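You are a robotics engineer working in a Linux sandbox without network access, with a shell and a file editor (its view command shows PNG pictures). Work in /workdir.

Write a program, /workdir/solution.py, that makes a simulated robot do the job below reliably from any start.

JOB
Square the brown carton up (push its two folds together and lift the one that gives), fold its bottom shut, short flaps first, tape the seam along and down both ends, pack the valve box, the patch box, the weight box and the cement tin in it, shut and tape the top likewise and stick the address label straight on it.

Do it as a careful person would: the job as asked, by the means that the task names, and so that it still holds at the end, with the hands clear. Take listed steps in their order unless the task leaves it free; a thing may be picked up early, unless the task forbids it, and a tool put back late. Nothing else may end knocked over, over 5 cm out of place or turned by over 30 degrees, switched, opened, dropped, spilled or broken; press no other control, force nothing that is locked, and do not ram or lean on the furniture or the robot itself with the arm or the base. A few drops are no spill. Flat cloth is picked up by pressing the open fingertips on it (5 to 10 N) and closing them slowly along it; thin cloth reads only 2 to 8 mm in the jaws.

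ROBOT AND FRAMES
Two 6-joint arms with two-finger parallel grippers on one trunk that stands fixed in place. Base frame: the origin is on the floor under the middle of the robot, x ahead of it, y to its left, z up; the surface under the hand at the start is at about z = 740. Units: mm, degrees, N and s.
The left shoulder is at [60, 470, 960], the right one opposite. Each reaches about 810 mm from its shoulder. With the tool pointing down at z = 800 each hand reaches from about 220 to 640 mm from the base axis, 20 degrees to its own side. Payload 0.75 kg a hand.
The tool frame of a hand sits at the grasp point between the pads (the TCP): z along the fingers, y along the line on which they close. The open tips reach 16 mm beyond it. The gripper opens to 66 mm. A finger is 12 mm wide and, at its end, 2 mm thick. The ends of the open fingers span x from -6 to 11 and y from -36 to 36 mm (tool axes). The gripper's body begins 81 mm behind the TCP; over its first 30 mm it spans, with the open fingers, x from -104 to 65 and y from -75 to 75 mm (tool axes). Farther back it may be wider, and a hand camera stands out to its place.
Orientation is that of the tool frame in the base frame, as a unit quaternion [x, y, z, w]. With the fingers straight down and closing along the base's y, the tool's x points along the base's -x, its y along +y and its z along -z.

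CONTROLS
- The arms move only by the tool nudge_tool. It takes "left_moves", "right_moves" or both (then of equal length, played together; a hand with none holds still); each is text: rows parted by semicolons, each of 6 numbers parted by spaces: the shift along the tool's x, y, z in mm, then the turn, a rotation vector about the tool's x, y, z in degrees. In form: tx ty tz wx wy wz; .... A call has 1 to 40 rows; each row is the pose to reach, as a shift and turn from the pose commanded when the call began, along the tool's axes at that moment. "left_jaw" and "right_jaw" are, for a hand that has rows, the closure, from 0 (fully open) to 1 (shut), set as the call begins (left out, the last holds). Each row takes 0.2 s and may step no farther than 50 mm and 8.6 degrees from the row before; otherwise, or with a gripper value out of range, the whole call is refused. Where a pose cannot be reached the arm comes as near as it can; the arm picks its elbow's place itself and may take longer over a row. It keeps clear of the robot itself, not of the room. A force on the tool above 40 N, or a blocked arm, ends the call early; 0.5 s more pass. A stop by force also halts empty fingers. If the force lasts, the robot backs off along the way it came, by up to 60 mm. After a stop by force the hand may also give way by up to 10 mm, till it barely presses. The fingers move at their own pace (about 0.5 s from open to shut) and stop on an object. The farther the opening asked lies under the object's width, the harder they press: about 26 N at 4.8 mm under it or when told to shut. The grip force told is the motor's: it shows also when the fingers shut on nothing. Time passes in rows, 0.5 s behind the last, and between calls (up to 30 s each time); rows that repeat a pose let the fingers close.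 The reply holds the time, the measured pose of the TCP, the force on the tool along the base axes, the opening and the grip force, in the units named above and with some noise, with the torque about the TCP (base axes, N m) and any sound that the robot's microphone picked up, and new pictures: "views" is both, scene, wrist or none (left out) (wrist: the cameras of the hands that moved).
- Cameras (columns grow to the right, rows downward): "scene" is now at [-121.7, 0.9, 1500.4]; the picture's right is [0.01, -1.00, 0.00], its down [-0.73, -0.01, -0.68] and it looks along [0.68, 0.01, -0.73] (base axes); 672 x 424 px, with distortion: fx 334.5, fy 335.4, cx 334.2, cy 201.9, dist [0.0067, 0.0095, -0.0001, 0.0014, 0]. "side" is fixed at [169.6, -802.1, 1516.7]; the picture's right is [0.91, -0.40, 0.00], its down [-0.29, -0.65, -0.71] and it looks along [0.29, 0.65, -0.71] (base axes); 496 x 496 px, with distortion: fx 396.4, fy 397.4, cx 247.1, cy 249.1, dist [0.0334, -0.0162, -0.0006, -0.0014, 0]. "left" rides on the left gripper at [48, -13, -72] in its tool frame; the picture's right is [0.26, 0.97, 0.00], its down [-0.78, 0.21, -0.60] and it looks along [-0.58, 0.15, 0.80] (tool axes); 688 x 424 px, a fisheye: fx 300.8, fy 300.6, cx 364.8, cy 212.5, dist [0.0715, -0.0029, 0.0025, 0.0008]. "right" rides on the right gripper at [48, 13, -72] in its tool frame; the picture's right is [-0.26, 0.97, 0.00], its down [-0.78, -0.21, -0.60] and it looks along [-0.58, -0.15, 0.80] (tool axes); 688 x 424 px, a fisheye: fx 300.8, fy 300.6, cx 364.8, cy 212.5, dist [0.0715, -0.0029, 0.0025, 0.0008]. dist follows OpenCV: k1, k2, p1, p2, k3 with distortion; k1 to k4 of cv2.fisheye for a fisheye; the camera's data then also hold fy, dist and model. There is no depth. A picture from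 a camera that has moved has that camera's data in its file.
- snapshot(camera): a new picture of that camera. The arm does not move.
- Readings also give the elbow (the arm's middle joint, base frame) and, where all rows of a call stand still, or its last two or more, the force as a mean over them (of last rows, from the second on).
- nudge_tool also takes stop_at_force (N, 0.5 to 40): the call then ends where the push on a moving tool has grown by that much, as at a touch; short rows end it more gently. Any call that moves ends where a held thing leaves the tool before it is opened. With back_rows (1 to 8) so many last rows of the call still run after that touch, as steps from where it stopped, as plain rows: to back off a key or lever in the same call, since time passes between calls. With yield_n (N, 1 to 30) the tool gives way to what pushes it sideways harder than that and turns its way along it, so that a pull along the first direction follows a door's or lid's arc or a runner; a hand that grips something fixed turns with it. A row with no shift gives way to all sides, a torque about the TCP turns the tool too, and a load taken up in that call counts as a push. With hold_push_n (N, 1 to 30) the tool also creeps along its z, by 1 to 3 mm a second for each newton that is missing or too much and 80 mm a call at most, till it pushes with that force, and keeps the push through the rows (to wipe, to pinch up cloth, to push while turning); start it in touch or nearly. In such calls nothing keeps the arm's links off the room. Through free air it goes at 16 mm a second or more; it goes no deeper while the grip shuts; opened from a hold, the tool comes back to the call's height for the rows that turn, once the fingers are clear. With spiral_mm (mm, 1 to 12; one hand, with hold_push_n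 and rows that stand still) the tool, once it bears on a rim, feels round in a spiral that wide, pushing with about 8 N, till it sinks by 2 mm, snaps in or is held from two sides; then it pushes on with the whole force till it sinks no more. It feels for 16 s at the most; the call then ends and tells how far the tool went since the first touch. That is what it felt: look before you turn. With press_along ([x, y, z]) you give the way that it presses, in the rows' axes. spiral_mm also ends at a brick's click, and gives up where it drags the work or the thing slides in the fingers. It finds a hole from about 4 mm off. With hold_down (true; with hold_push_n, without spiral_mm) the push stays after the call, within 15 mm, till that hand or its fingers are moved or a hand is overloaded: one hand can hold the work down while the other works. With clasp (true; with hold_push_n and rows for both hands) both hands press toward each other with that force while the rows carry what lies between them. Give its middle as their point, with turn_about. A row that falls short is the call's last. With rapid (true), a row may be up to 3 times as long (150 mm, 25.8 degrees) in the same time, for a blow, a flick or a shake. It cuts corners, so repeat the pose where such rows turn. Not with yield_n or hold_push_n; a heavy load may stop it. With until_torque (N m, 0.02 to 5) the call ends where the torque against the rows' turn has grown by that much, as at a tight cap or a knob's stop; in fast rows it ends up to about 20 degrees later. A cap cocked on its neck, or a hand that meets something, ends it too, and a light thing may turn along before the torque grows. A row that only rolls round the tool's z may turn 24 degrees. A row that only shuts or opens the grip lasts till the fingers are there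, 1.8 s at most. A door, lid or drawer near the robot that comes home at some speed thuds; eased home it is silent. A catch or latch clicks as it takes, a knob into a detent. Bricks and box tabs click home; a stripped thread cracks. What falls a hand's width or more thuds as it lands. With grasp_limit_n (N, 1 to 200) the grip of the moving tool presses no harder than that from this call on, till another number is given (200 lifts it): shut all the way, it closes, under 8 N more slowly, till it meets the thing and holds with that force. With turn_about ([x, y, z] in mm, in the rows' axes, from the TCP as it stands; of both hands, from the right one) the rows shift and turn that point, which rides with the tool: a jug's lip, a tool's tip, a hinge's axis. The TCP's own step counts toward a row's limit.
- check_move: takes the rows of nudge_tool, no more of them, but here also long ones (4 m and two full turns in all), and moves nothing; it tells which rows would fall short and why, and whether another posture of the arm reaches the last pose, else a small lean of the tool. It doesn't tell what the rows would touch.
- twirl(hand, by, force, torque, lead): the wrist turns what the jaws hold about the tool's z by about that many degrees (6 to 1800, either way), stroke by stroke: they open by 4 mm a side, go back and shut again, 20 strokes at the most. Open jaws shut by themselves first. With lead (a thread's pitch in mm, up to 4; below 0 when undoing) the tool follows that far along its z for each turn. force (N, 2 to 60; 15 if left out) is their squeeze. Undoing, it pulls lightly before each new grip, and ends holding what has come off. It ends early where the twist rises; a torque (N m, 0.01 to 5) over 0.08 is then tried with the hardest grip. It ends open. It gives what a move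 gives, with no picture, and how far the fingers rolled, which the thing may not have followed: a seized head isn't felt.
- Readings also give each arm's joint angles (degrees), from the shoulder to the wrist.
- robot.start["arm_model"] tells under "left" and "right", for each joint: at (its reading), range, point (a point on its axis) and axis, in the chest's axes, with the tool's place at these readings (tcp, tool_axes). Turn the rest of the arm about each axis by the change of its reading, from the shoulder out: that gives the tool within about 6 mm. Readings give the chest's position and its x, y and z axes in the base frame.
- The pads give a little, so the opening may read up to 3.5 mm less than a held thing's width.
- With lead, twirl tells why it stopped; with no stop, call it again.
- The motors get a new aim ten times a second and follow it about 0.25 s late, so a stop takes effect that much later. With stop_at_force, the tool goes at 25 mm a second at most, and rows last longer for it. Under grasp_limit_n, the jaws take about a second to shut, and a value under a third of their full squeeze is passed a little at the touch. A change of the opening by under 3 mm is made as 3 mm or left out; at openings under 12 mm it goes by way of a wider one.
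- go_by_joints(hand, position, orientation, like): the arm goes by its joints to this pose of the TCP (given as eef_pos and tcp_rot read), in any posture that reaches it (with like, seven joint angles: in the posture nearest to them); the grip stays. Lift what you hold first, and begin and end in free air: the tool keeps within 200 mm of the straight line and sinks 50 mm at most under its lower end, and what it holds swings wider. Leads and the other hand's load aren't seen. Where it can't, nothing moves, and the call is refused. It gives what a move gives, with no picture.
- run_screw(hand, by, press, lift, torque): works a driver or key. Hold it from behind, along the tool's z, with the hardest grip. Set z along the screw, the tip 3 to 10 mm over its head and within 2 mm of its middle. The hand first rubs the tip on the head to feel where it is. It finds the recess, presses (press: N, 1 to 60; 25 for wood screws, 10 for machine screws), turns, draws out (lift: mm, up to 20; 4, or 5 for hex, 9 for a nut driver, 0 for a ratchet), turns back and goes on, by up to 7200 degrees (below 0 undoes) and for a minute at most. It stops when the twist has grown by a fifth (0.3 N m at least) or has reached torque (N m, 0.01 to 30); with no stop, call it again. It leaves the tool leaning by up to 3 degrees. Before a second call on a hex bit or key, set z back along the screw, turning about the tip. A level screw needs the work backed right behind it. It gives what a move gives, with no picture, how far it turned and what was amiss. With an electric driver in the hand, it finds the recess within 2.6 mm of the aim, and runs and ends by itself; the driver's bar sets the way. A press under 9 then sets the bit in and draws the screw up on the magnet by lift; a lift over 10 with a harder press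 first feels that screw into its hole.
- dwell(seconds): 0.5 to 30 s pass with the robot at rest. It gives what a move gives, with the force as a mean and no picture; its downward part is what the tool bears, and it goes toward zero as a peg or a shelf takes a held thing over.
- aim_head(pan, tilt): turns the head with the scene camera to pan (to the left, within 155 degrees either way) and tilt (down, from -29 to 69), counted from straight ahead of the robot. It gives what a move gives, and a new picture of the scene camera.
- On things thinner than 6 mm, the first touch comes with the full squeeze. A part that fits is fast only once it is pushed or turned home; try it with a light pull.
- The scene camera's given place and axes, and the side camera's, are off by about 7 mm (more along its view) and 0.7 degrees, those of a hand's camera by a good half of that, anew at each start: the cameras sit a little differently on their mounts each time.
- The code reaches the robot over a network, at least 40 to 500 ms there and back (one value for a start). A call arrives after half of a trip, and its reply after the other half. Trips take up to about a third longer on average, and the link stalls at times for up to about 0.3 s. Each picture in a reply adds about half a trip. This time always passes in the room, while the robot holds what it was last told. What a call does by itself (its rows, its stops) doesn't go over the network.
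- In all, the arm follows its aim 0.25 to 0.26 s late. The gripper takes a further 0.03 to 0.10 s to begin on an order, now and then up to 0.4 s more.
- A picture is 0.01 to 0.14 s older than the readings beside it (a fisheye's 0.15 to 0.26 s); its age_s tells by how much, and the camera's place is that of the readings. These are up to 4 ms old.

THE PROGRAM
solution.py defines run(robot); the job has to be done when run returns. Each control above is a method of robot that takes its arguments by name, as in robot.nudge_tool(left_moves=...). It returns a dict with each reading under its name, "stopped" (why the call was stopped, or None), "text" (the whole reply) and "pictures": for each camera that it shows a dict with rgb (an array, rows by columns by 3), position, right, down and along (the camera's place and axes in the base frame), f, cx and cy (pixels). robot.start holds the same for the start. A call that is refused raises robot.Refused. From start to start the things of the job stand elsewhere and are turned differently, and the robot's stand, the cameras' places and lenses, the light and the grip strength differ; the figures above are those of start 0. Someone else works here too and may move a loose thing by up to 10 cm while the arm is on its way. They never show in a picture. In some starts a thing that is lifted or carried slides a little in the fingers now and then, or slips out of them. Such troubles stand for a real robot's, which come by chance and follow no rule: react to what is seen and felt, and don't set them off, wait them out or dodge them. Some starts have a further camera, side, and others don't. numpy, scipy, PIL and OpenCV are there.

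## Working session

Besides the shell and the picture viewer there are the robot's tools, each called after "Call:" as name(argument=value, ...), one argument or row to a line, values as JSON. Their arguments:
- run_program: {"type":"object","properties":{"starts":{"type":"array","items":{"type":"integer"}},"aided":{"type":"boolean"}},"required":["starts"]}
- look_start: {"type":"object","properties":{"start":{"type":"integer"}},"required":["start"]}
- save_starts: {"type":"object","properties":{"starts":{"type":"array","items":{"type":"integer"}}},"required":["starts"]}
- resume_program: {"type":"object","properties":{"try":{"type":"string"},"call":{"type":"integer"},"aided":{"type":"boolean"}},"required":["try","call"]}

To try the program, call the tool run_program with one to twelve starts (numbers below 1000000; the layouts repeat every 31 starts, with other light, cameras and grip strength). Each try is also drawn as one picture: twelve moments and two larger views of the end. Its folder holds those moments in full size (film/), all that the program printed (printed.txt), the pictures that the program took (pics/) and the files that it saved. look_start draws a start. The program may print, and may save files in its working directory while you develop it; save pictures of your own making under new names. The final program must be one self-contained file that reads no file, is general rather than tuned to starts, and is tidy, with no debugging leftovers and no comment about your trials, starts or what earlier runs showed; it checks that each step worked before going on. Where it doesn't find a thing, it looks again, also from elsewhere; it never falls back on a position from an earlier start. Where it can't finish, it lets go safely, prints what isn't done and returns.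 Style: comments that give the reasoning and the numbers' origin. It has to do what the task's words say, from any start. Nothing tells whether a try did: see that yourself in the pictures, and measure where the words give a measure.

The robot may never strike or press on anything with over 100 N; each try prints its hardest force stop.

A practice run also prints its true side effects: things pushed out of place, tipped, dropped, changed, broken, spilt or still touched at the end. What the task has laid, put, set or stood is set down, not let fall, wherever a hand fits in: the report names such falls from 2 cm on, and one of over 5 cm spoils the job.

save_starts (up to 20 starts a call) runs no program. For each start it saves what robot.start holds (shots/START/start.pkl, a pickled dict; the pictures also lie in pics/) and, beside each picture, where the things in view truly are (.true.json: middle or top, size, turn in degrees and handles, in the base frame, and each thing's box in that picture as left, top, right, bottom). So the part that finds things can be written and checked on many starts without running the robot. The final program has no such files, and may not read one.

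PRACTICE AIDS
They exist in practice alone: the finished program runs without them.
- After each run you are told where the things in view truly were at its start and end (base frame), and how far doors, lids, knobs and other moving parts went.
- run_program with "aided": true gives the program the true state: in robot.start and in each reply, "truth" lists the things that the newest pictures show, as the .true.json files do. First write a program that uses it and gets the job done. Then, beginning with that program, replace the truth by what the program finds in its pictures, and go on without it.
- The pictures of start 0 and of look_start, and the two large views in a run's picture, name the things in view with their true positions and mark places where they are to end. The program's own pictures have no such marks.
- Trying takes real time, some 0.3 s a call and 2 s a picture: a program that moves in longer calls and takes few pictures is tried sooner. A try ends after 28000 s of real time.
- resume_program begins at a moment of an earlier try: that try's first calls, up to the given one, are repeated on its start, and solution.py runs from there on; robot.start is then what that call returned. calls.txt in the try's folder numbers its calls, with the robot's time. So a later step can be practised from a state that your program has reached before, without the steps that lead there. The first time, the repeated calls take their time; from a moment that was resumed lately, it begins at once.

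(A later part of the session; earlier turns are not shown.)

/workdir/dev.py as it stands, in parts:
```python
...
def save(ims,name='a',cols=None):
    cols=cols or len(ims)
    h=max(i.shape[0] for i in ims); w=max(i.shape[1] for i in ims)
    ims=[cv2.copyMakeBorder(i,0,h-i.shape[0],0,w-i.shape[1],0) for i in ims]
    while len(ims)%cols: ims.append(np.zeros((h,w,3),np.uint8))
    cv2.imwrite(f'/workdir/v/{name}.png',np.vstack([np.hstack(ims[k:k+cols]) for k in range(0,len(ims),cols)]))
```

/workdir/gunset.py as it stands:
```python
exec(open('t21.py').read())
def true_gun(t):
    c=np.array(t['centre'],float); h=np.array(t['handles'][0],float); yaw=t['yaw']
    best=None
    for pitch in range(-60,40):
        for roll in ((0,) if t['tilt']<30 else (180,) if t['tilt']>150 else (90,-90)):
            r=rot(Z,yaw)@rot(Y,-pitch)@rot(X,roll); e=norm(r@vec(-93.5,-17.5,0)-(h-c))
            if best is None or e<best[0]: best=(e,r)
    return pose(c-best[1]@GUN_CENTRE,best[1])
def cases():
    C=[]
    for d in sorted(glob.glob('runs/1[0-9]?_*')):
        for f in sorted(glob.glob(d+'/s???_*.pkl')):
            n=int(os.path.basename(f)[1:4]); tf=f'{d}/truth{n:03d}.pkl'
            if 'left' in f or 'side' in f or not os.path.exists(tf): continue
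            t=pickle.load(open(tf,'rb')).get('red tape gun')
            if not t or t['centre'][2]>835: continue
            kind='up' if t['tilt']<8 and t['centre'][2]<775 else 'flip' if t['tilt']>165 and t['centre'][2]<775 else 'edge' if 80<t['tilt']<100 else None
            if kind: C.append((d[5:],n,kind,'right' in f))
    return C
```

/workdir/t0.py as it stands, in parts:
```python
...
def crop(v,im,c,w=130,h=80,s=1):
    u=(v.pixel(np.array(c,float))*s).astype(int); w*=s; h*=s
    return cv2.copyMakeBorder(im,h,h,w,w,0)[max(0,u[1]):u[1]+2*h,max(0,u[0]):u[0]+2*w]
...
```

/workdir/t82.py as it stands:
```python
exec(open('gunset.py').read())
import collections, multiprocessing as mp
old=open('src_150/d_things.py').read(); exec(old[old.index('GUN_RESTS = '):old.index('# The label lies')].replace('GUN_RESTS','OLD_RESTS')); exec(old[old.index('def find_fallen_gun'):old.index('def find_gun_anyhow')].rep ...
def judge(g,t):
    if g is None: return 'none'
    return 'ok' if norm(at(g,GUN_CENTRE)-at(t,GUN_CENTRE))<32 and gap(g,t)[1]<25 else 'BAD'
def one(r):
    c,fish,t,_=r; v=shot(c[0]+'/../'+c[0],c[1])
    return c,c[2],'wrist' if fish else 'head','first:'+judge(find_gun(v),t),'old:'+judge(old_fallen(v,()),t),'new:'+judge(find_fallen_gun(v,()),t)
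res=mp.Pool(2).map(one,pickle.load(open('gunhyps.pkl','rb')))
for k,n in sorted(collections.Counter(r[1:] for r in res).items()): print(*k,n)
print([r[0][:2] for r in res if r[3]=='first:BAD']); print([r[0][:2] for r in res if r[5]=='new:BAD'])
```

View /workdir/v/a.png

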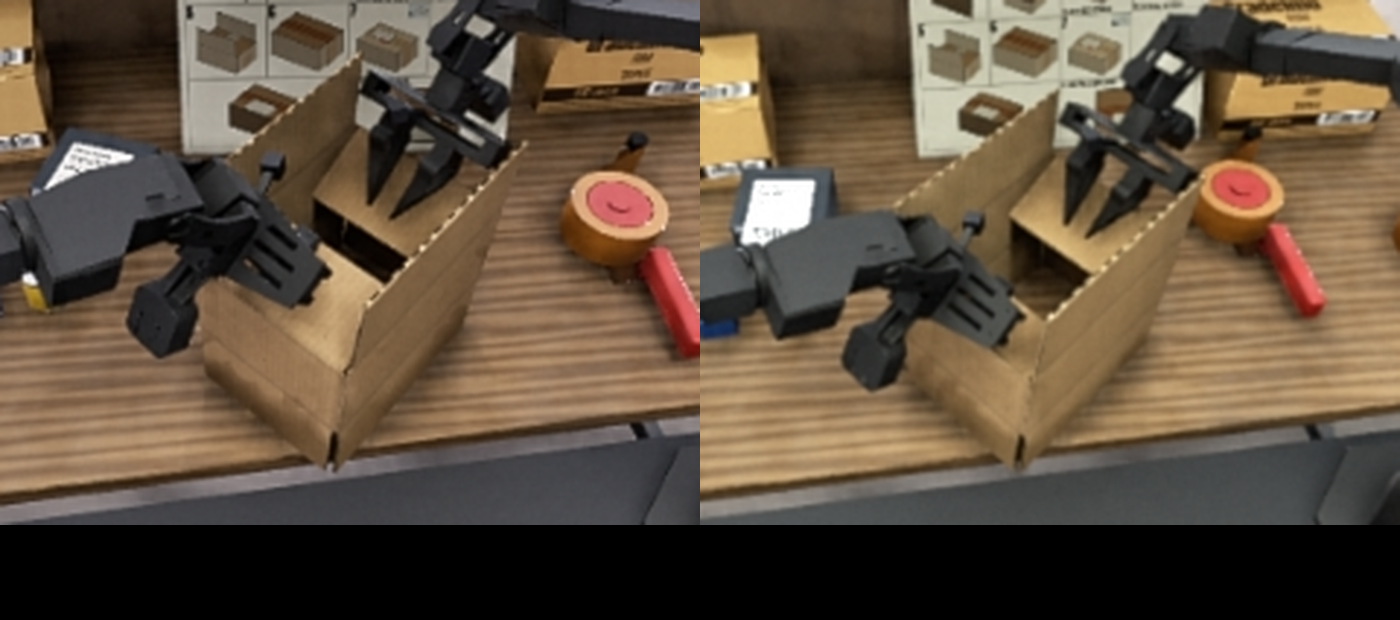

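```bash
cd /workdir; ls runs/153_start128/s48*.png; python3 - <<'E'
from PIL import Image
import glob
o=Image.new('RGB',(1400,984))
f=sorted(glob.glob('runs/152_start128/pics/*.png'))[-4:]
for k,(a,b) in enumerate(((f[0],f[1]),('runs/153_start128/s481_scene.png','runs/153_start128/s482_left.png'))):
    o.paste(Image.open(a).crop((300,130,440,242)).resize((700,560),Image.LANCZOS),(700*k,0)); o.paste(Image.open(b),(700*k,560))
o.save('v/a.png')
E
```

```text
runs/153_start128/s480_scene.png
runs/153_start128/s481_scene.png
runs/153_start128/s482_left.png
runs/153_start128/s487_scene.png
```

View /workdir/v/a.png

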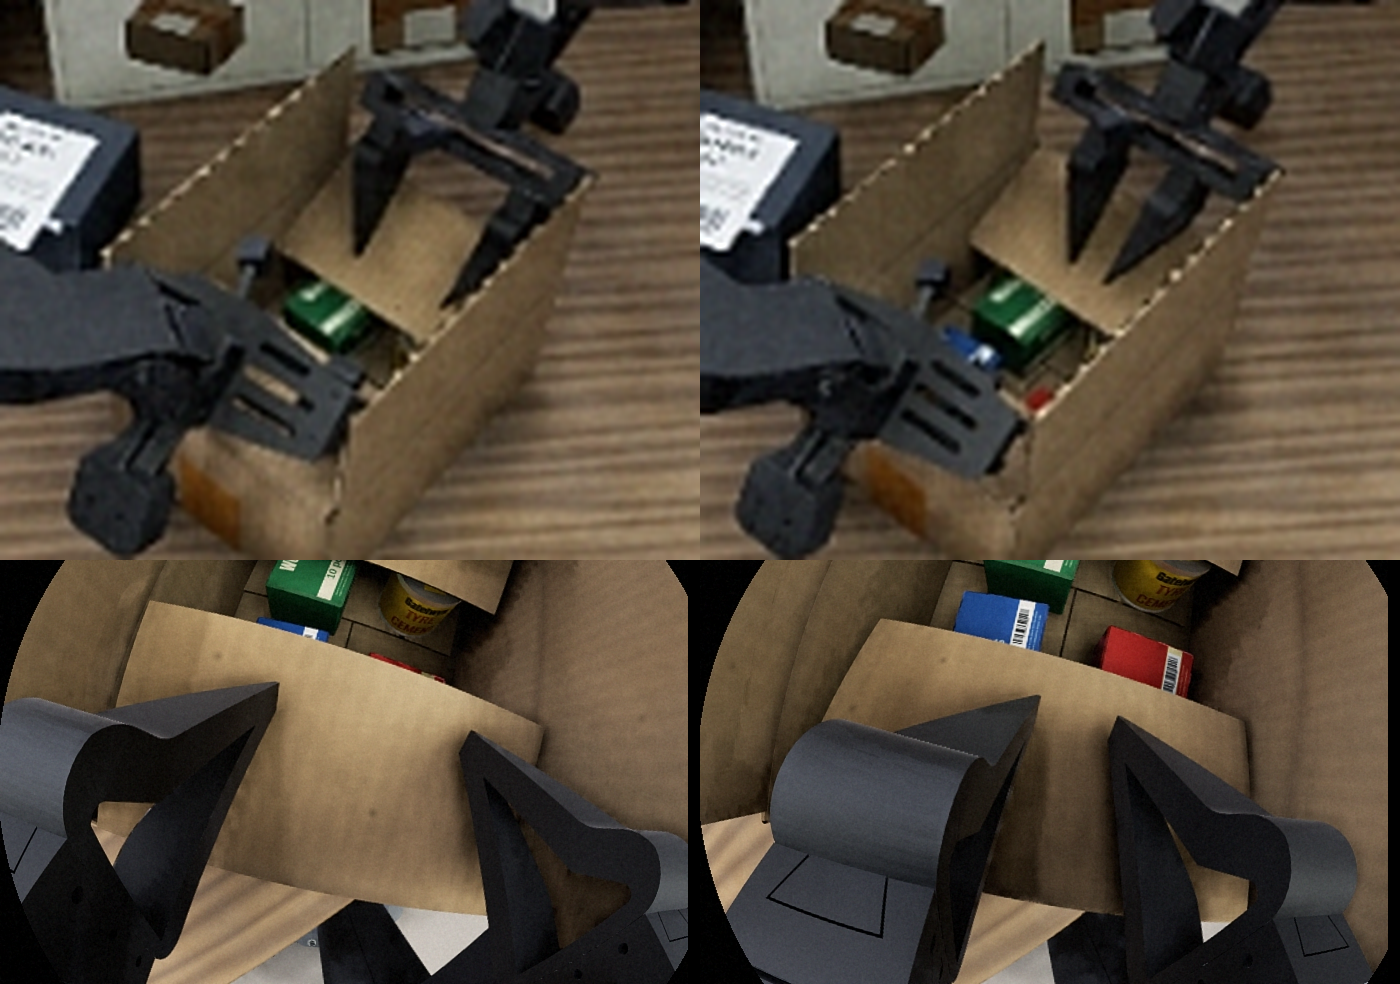

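```bash
cd /workdir; grep -n "def fold_short" -A90 src/g_job.py
```

```text
539:    def fold_short(self):
540-        """Both short flaps at once, so that the pushes cancel; far past level and held there, as they spring back.
541-        The hands sink between the long flaps: open, they would have 7 mm to spare on each side, with a 26 mm gap 25."""
542-        bot = self.bot
543-        if self.again:
544-            self.see_flaps()
545-        if self.top[2, 3] > TABLE + ON_BOTTOM + 1:
546-            self.true_up()
547-        arcs = {hand: [pushing_short(self.top, hand, angle) for angle in range(0, 121, 10)] for hand in (L, R)}
548-        for hand in (L, R):
549-            bot.travel(hand, [pushing_short(self.top, hand, 0, 40)] + arcs[hand])
550-        bot.grip({L: 26, R: 26}, 2)
551-        bot.settle(L, R)
552-        bot.move(arcs, mm=8)
553-        kt("short"); rep()  # dev
554-        if "DEV_LOOK" in globals(): bot.see(); bot.see(L)  # dev
555-        # A short flap's spring holds a hand back by 13 mm at most.
556-        if max(bot.arm[hand].lag(-Z) for hand in (L, R)) > 22:
557-            raise Trouble("a hand has landed on a long flap")
558-        bot.call("dwell", seconds=10)
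559-        bot.move({hand: [pushing_short(self.top, hand, angle, off) for angle, off in ((100, 4), (80, 6), (50, 15), (20, 50))]
560-                  for hand in (L, R)}, mm=15)
561-        bot.clear_off(L, R)
562-        if self.see_standing(HALF_FOLDED[0])[:2].min() < 45:
563-            raise Trouble("the short flaps don't stay folded")
564-
565-    def fold_long(self, begun=False):
566-        """The short flaps have to be level, or the long ones jam on them: the right fingers wedge them down.
567-        That is no longer needed once the far flap leans over them."""
568-        far = 0
569-        if begun or self.again:
570-            self.bot.back_off(L)
571-            flaps = self.see_flaps()
572-            # The head sees the far flap nearly edge-on; once both were folded, they have sprung back alike.
573-            # Past 40 degrees the lower of the open fingers would come too near the end wall.
574-            far = min(40, flaps[3] if flaps[3] > 25 else flaps[2] * (flaps[2] > 15))
575-            if not far and flaps[:2].min() < 45:
576-                self.fold_short()
577-        bot, top, right = self.bot, self.top, self.bot.arm[R]
578-        bot.travel(R, [wedging(top, 120), wedging(top, -33), straddling(top, 0, 60), straddling(top, 90, 60), straddling(top, 90, -45)])
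579-        bot.travel(L, [pinching(top, far, -45)] + [pinching(top, angle) for angle in (far, 55, 80)])
580-        bot.grip({L: OPEN, R: OPEN}, 1)
581-        if not far:
582-            bot.move({R: wedging(top, 45)})
583-            bot.settle(L, R)
584-            bot.move({R: wedging(top, -16)}, mm=6)
585-            # A little give in the jaws keeps the flaps' edges from snapping past level.
586-            bot.grip({R: right.width - 2.5}, 2)
587-            bot.move({R: wedging(top, -33)}, mm=4)
588-            kt("wedged"); rep("", [R])  # dev
589-        bot.move({L: pinching(top, far)}, mm=15)
590-        self.pinch(L)
591-        bot.move({L: [pinching(top, angle) for angle in np.linspace(far, 55, 12)]})
592-        kt("55"); rep()  # dev
593-        bot.grip({R: 10})
594-        bot.move({R: wedging(top, 110)}, mm=15)
595-        bot.move({L: [pinching(top, angle) for angle in range(60, 81, 5)]})
596-        kt("80"); rep("", [L])  # dev
597-        # The near flap is pushed close to the left hand, which keeps the carton from sliding and turning.
598-        beside = straddling(top, 0, 60, 28)
599-        bot.move({R: [shifted(beside, 56 * Z), beside]}, mm=20, deg=8, jaws={R: OPEN})
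600-        bot.move({R: [straddling(top, angle, 60) for angle in range(0, 81, 10)]}, mm=6)
601-        kt("near"); rep()  # dev
602-        bot.call("dwell", seconds=5)
603-        bot.move({R: [straddling(top, 60, 60, 3), straddling(top, 40, 60, 14), straddling(top, 30, 60, 24), straddling(top, 30, -45, 24)]}, mm=15)
604-        kt("over"); rep("", [R])  # dev
605-        bot.move({R: [straddling(top, angle, -45) for angle in (40, 50, 60, 68)]}, mm=6)
606-        bot.move({L: pinching(top, 66)}, deg=4)
607-        bot.grip({L: 22})
608-        kt("hand over"); rep()  # dev
609-        bot.move({L: [pinching(top, 66, -18), shifted(pinching(top, 66, -30), 50 * Z)]}, mm=12)
610-        bot.move({R: [straddling(top, 80, -45), straddling(top, 90, -45), straddling(top, 90, -45, -10)]}, mm=5, rest=2)
611-        kt("shut"); rep("", [R])  # dev
612-        self.note_standing(top, 2)
613-        self.hold_shut()
614-        kt("held"); rep()  # dev
615-        bot.shift({R: 70 * Z}, mm=12)
616-        if not self.holding_shut():
617-            raise Trouble("the long flaps don't lie flat")
618-
619-    def hold_shut(self):
620-        bot = self.bot
621-        bot.grip({L: OPEN}, 1)
622-        bot.travel(L, [holding_seam(self.top, 50), holding_seam(self.top, -55)])
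623-        bot.settle(L)
624-        bot.move({L: holding_seam(self.top, -30)}, mm=8, rest=2)
625-
626-    def holding_shut(self):
627-        """Whether the left fingertips are on the seam, no higher than flaps that lie flat would let them be."""
628-        if self.top is None:
629-            return False
```

```bash
cd /workdir; grep -n "def pushing_short" -B2 -A22 src/*.py; grep -n "def true_up" -A45 src/g_job.py; grep -n "def hand_balls" -A32 src/e_room.py; grep -n "again" src/*.py | head -50
```

```text
src/f_moves.py-72-
src/f_moves.py-73-
src/f_moves.py:74:def pushing_short(top, hand, angle, off=3.5):
src/f_moves.py-75-    """Both fingertips on the outside of the short flap at that hand's end, 60 mm from its hinge."""
src/f_moves.py-76-    side = -MIRROR[hand]
src/f_moves.py-77-    point = (0, side * (HALF_LONG - 60 * sin(angle) + off * cos(angle)), 60 * cos(angle) + off * sin(angle) - SHORT_DROP)
src/f_moves.py-78-    return top @ tips(point, lean(35, -side * Y), side * Y)
src/f_moves.py-79-
src/f_moves.py-80-
src/f_moves.py-81-def wedging(top, height):
src/f_moves.py-82-    """The right hand's open fingers between the short flaps' edges. The lean lifts its mount over the far long flap."""
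src/f_moves.py-83-    return top @ tips((5, 0, height), lean(10, X), X)
src/f_moves.py-84-
src/f_moves.py-85-
src/f_moves.py-86-def pinching(top, angle, depth=22):
src/f_moves.py-87-    """The left hand takes the far long flap by its left edge, so that a roll of the wrist folds it."""
src/f_moves.py-88-    return top @ tips(on_long_flap(1, angle, 66, 120 - depth), -Y, vec(-sin(angle), 0, cos(angle)))
src/f_moves.py-89-
src/f_moves.py-90-
src/f_moves.py-91-def straddling(top, angle, along, off=-1.0):
src/f_moves.py-92-    """The right hand's open fingers lie across the seam: one tip folds the near long flap, the other ends on the far one."""
src/f_moves.py-93-    return top @ tips(on_long_flap(-1, angle, HALF_SHORT - OPEN / 2, along, off) + OPEN / 2 * X, lean(10, Y), -Y)
src/f_moves.py-94-
src/f_moves.py-95-
src/f_moves.py-96-def holding_seam(top, height):
17:def hand_balls(hand, poses, opening=OPEN):
18-    own = [(x, s * (opening / 2 + out), z, r) for s in (1, -1) for x, out, z, r in FINGER] + BODY + [(50, 13 * MIRROR[hand], -76, 16)]
19-    # The fingers' carriages stand out beyond their rail as they open.
20-    own += [(x, s * max(41, 27 + opening / 2), -96, 16) for x in (-10, 10) for s in (-1, -0.5, 0, 0.5, 1)]
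21-    return np.vstack([placed(t, np.array(own, float)) for t in poses])
22-
23-
24-def arm_balls(arm, q):
25-    elbow, wrist, tool = links(arm.hand, q)
26-    forearm = [(*(elbow + s * (wrist - elbow)), 42) for s in np.linspace(0, 0.85, 6)] + [(*wrist_motor(arm.hand, q), 32)]
27-    return np.vstack([forearm, hand_balls(arm.hand, [tool], arm.jaw)] + ([] if arm.load is None else [placed(tool, arm.load)]))
28-
29-
30-def points_as_balls(points, radius=0.0):
31-    return np.column_stack([points, np.full(len(points), radius)])
32-
33-
34-class Solid:
35-    """An upright box in a frame, from corner low to corner high, with its upright edges rounded by round_by."""
36-
37-    def __init__(self, frame, low, high, round_by=0.0):
38-        self.into = inv(frame @ pose(np.add(low, high) / 2))
39-        self.half = np.subtract(high, low) / 2 - (round_by, round_by, 0)
40-        self.round_by = round_by
41-
42-    def clearance(self, balls):
43-        d = np.abs(at(self.into, balls[:, :3])) - self.half
44-        flat = np.hypot(*np.maximum(d[:, :2], 0).T) + np.minimum(d[:, :2].max(1), 0) - self.round_by
45-        away = np.hypot(np.maximum(flat, 0), np.maximum(d[:, 2], 0)) + np.minimum(np.maximum(flat, d[:, 2]), 0)
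46-        return float(np.min(away - balls[:, 3], initial=999))
47-
48-
49-def good_solid(good):
src/a_geometry.py:3:The arms and cameras are first calibrated against each other. Things are found by fitting models of them to the
src/a_geometry.py:5:checks what it has done, and after trouble it is begun again from how things then are.
src/b_view.py:181:# Card against wood differs little in hue and card against card not at all, so hue counts double and light counts.
src/b_view.py:239:            # Neighbouring points see the same edge, so four of them count as one against the first guess.
src/c_robot.py:135:        """The controller's aim is now near where the hand has got to; only a joint move makes it known exactly again."""
src/f_moves.py:108:    slants toward the nose, and the handle's tail comes to rest against the palm. Overloaded, it rolls round the fingers."""
src/f_moves.py:152:    """facing: whether the tool's y is the gun's (1) or against it (-1)."""
src/f_moves.py:190:    """Both hands against the end walls; low down, they come more from above so as to stay over the robot's stand."""
src/f_moves.py:219:    """The left hand's two tips lie across an end wall and twist it; the right hand holds against them."""
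src/g_job.py:26:        self.again, self.opened, self.shut, self.skew = 0, False, False, 0.0
src/g_job.py:45:        """Each step begins from how things are, so after trouble it can be done again."""
src/g_job.py:47:            self.again = k
src/g_job.py:49:                if self.again:
src/g_job.py:53:                print("again:", trouble, [(f.name, f.lineno) for f in traceback.extract_tb(trouble.__traceback__)][1:4])  # dev
src/g_job.py:56:                print(f"Trying again, as {trouble}.")
src/g_job.py:59:        """Takes the hands out of touch, and sets a carried good down again or finds where it fell."""
src/g_job.py:117:        if self.again:
src/g_job.py:118:            bot.call("aim_head", pan=-8 + 6 * (-1) ** self.again, tilt=46 + 3 * self.again)
src/g_job.py:150:        for spot in spots[self.again % 2::2] if self.again else spots:
src/g_job.py:240:            again = [hold for hold in self.holds(there, cramped=cramped) if hold[0] > 9]
src/g_job.py:242:                if any(np.allclose(grasp, hold[2]) and bend == hold[3] for hold in again):
src/g_job.py:348:        if self.again and self.sweep is None:
src/g_job.py:427:        return locate(view, lying_model, guesses, *(((90, 90), 30) if self.again else ((36, 60), 9)), (8, 8, 3, 8))
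src/g_job.py:442:        """The creases keep about 0.7 of a bend that is held, more or less by the card; so bend, look and bend again."""
src/g_job.py:470:        if not (self.again and self.stands()):
src/g_job.py:471:            if self.again:
src/g_job.py:513:        """Finds the standing carton again. Returns the angles of its upper flaps."""
src/g_job.py:515:        x, support = self.fit_standing(view, self.top, guesses, 2 * bool(self.again) if doubt is None else doubt)
src/g_job.py:533:                or shutting_ease(self.top) < 4 + 2 * self.again):
src/g_job.py:543:        if self.again:
src/g_job.py:569:        if begun or self.again:
src/h_job.py:165:        hand and keeps the handle's tail against the palm. Bank and swing may add up to 14 degrees; at 20 no tape takes."""
src/h_job.py:174:        and the left hand pushes back against it; it stops if the carton slides. The gun's weight makes the arm sag.
src/h_job.py:215:        """If the folding has pushed the carton out of the gun's reach, it is let go, slid back and shut again."""
src/h_job.py:218:        if not self.holding_shut() or ease(R, taping_path(self.top), 1) < 2 * self.again:
src/h_job.py:229:        if self.again:
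src/h_job.py:276:                print("Taping again, as the tape has a gap.")
src/h_job.py:359:        roll = self.see_roll() if self.again else 180
```

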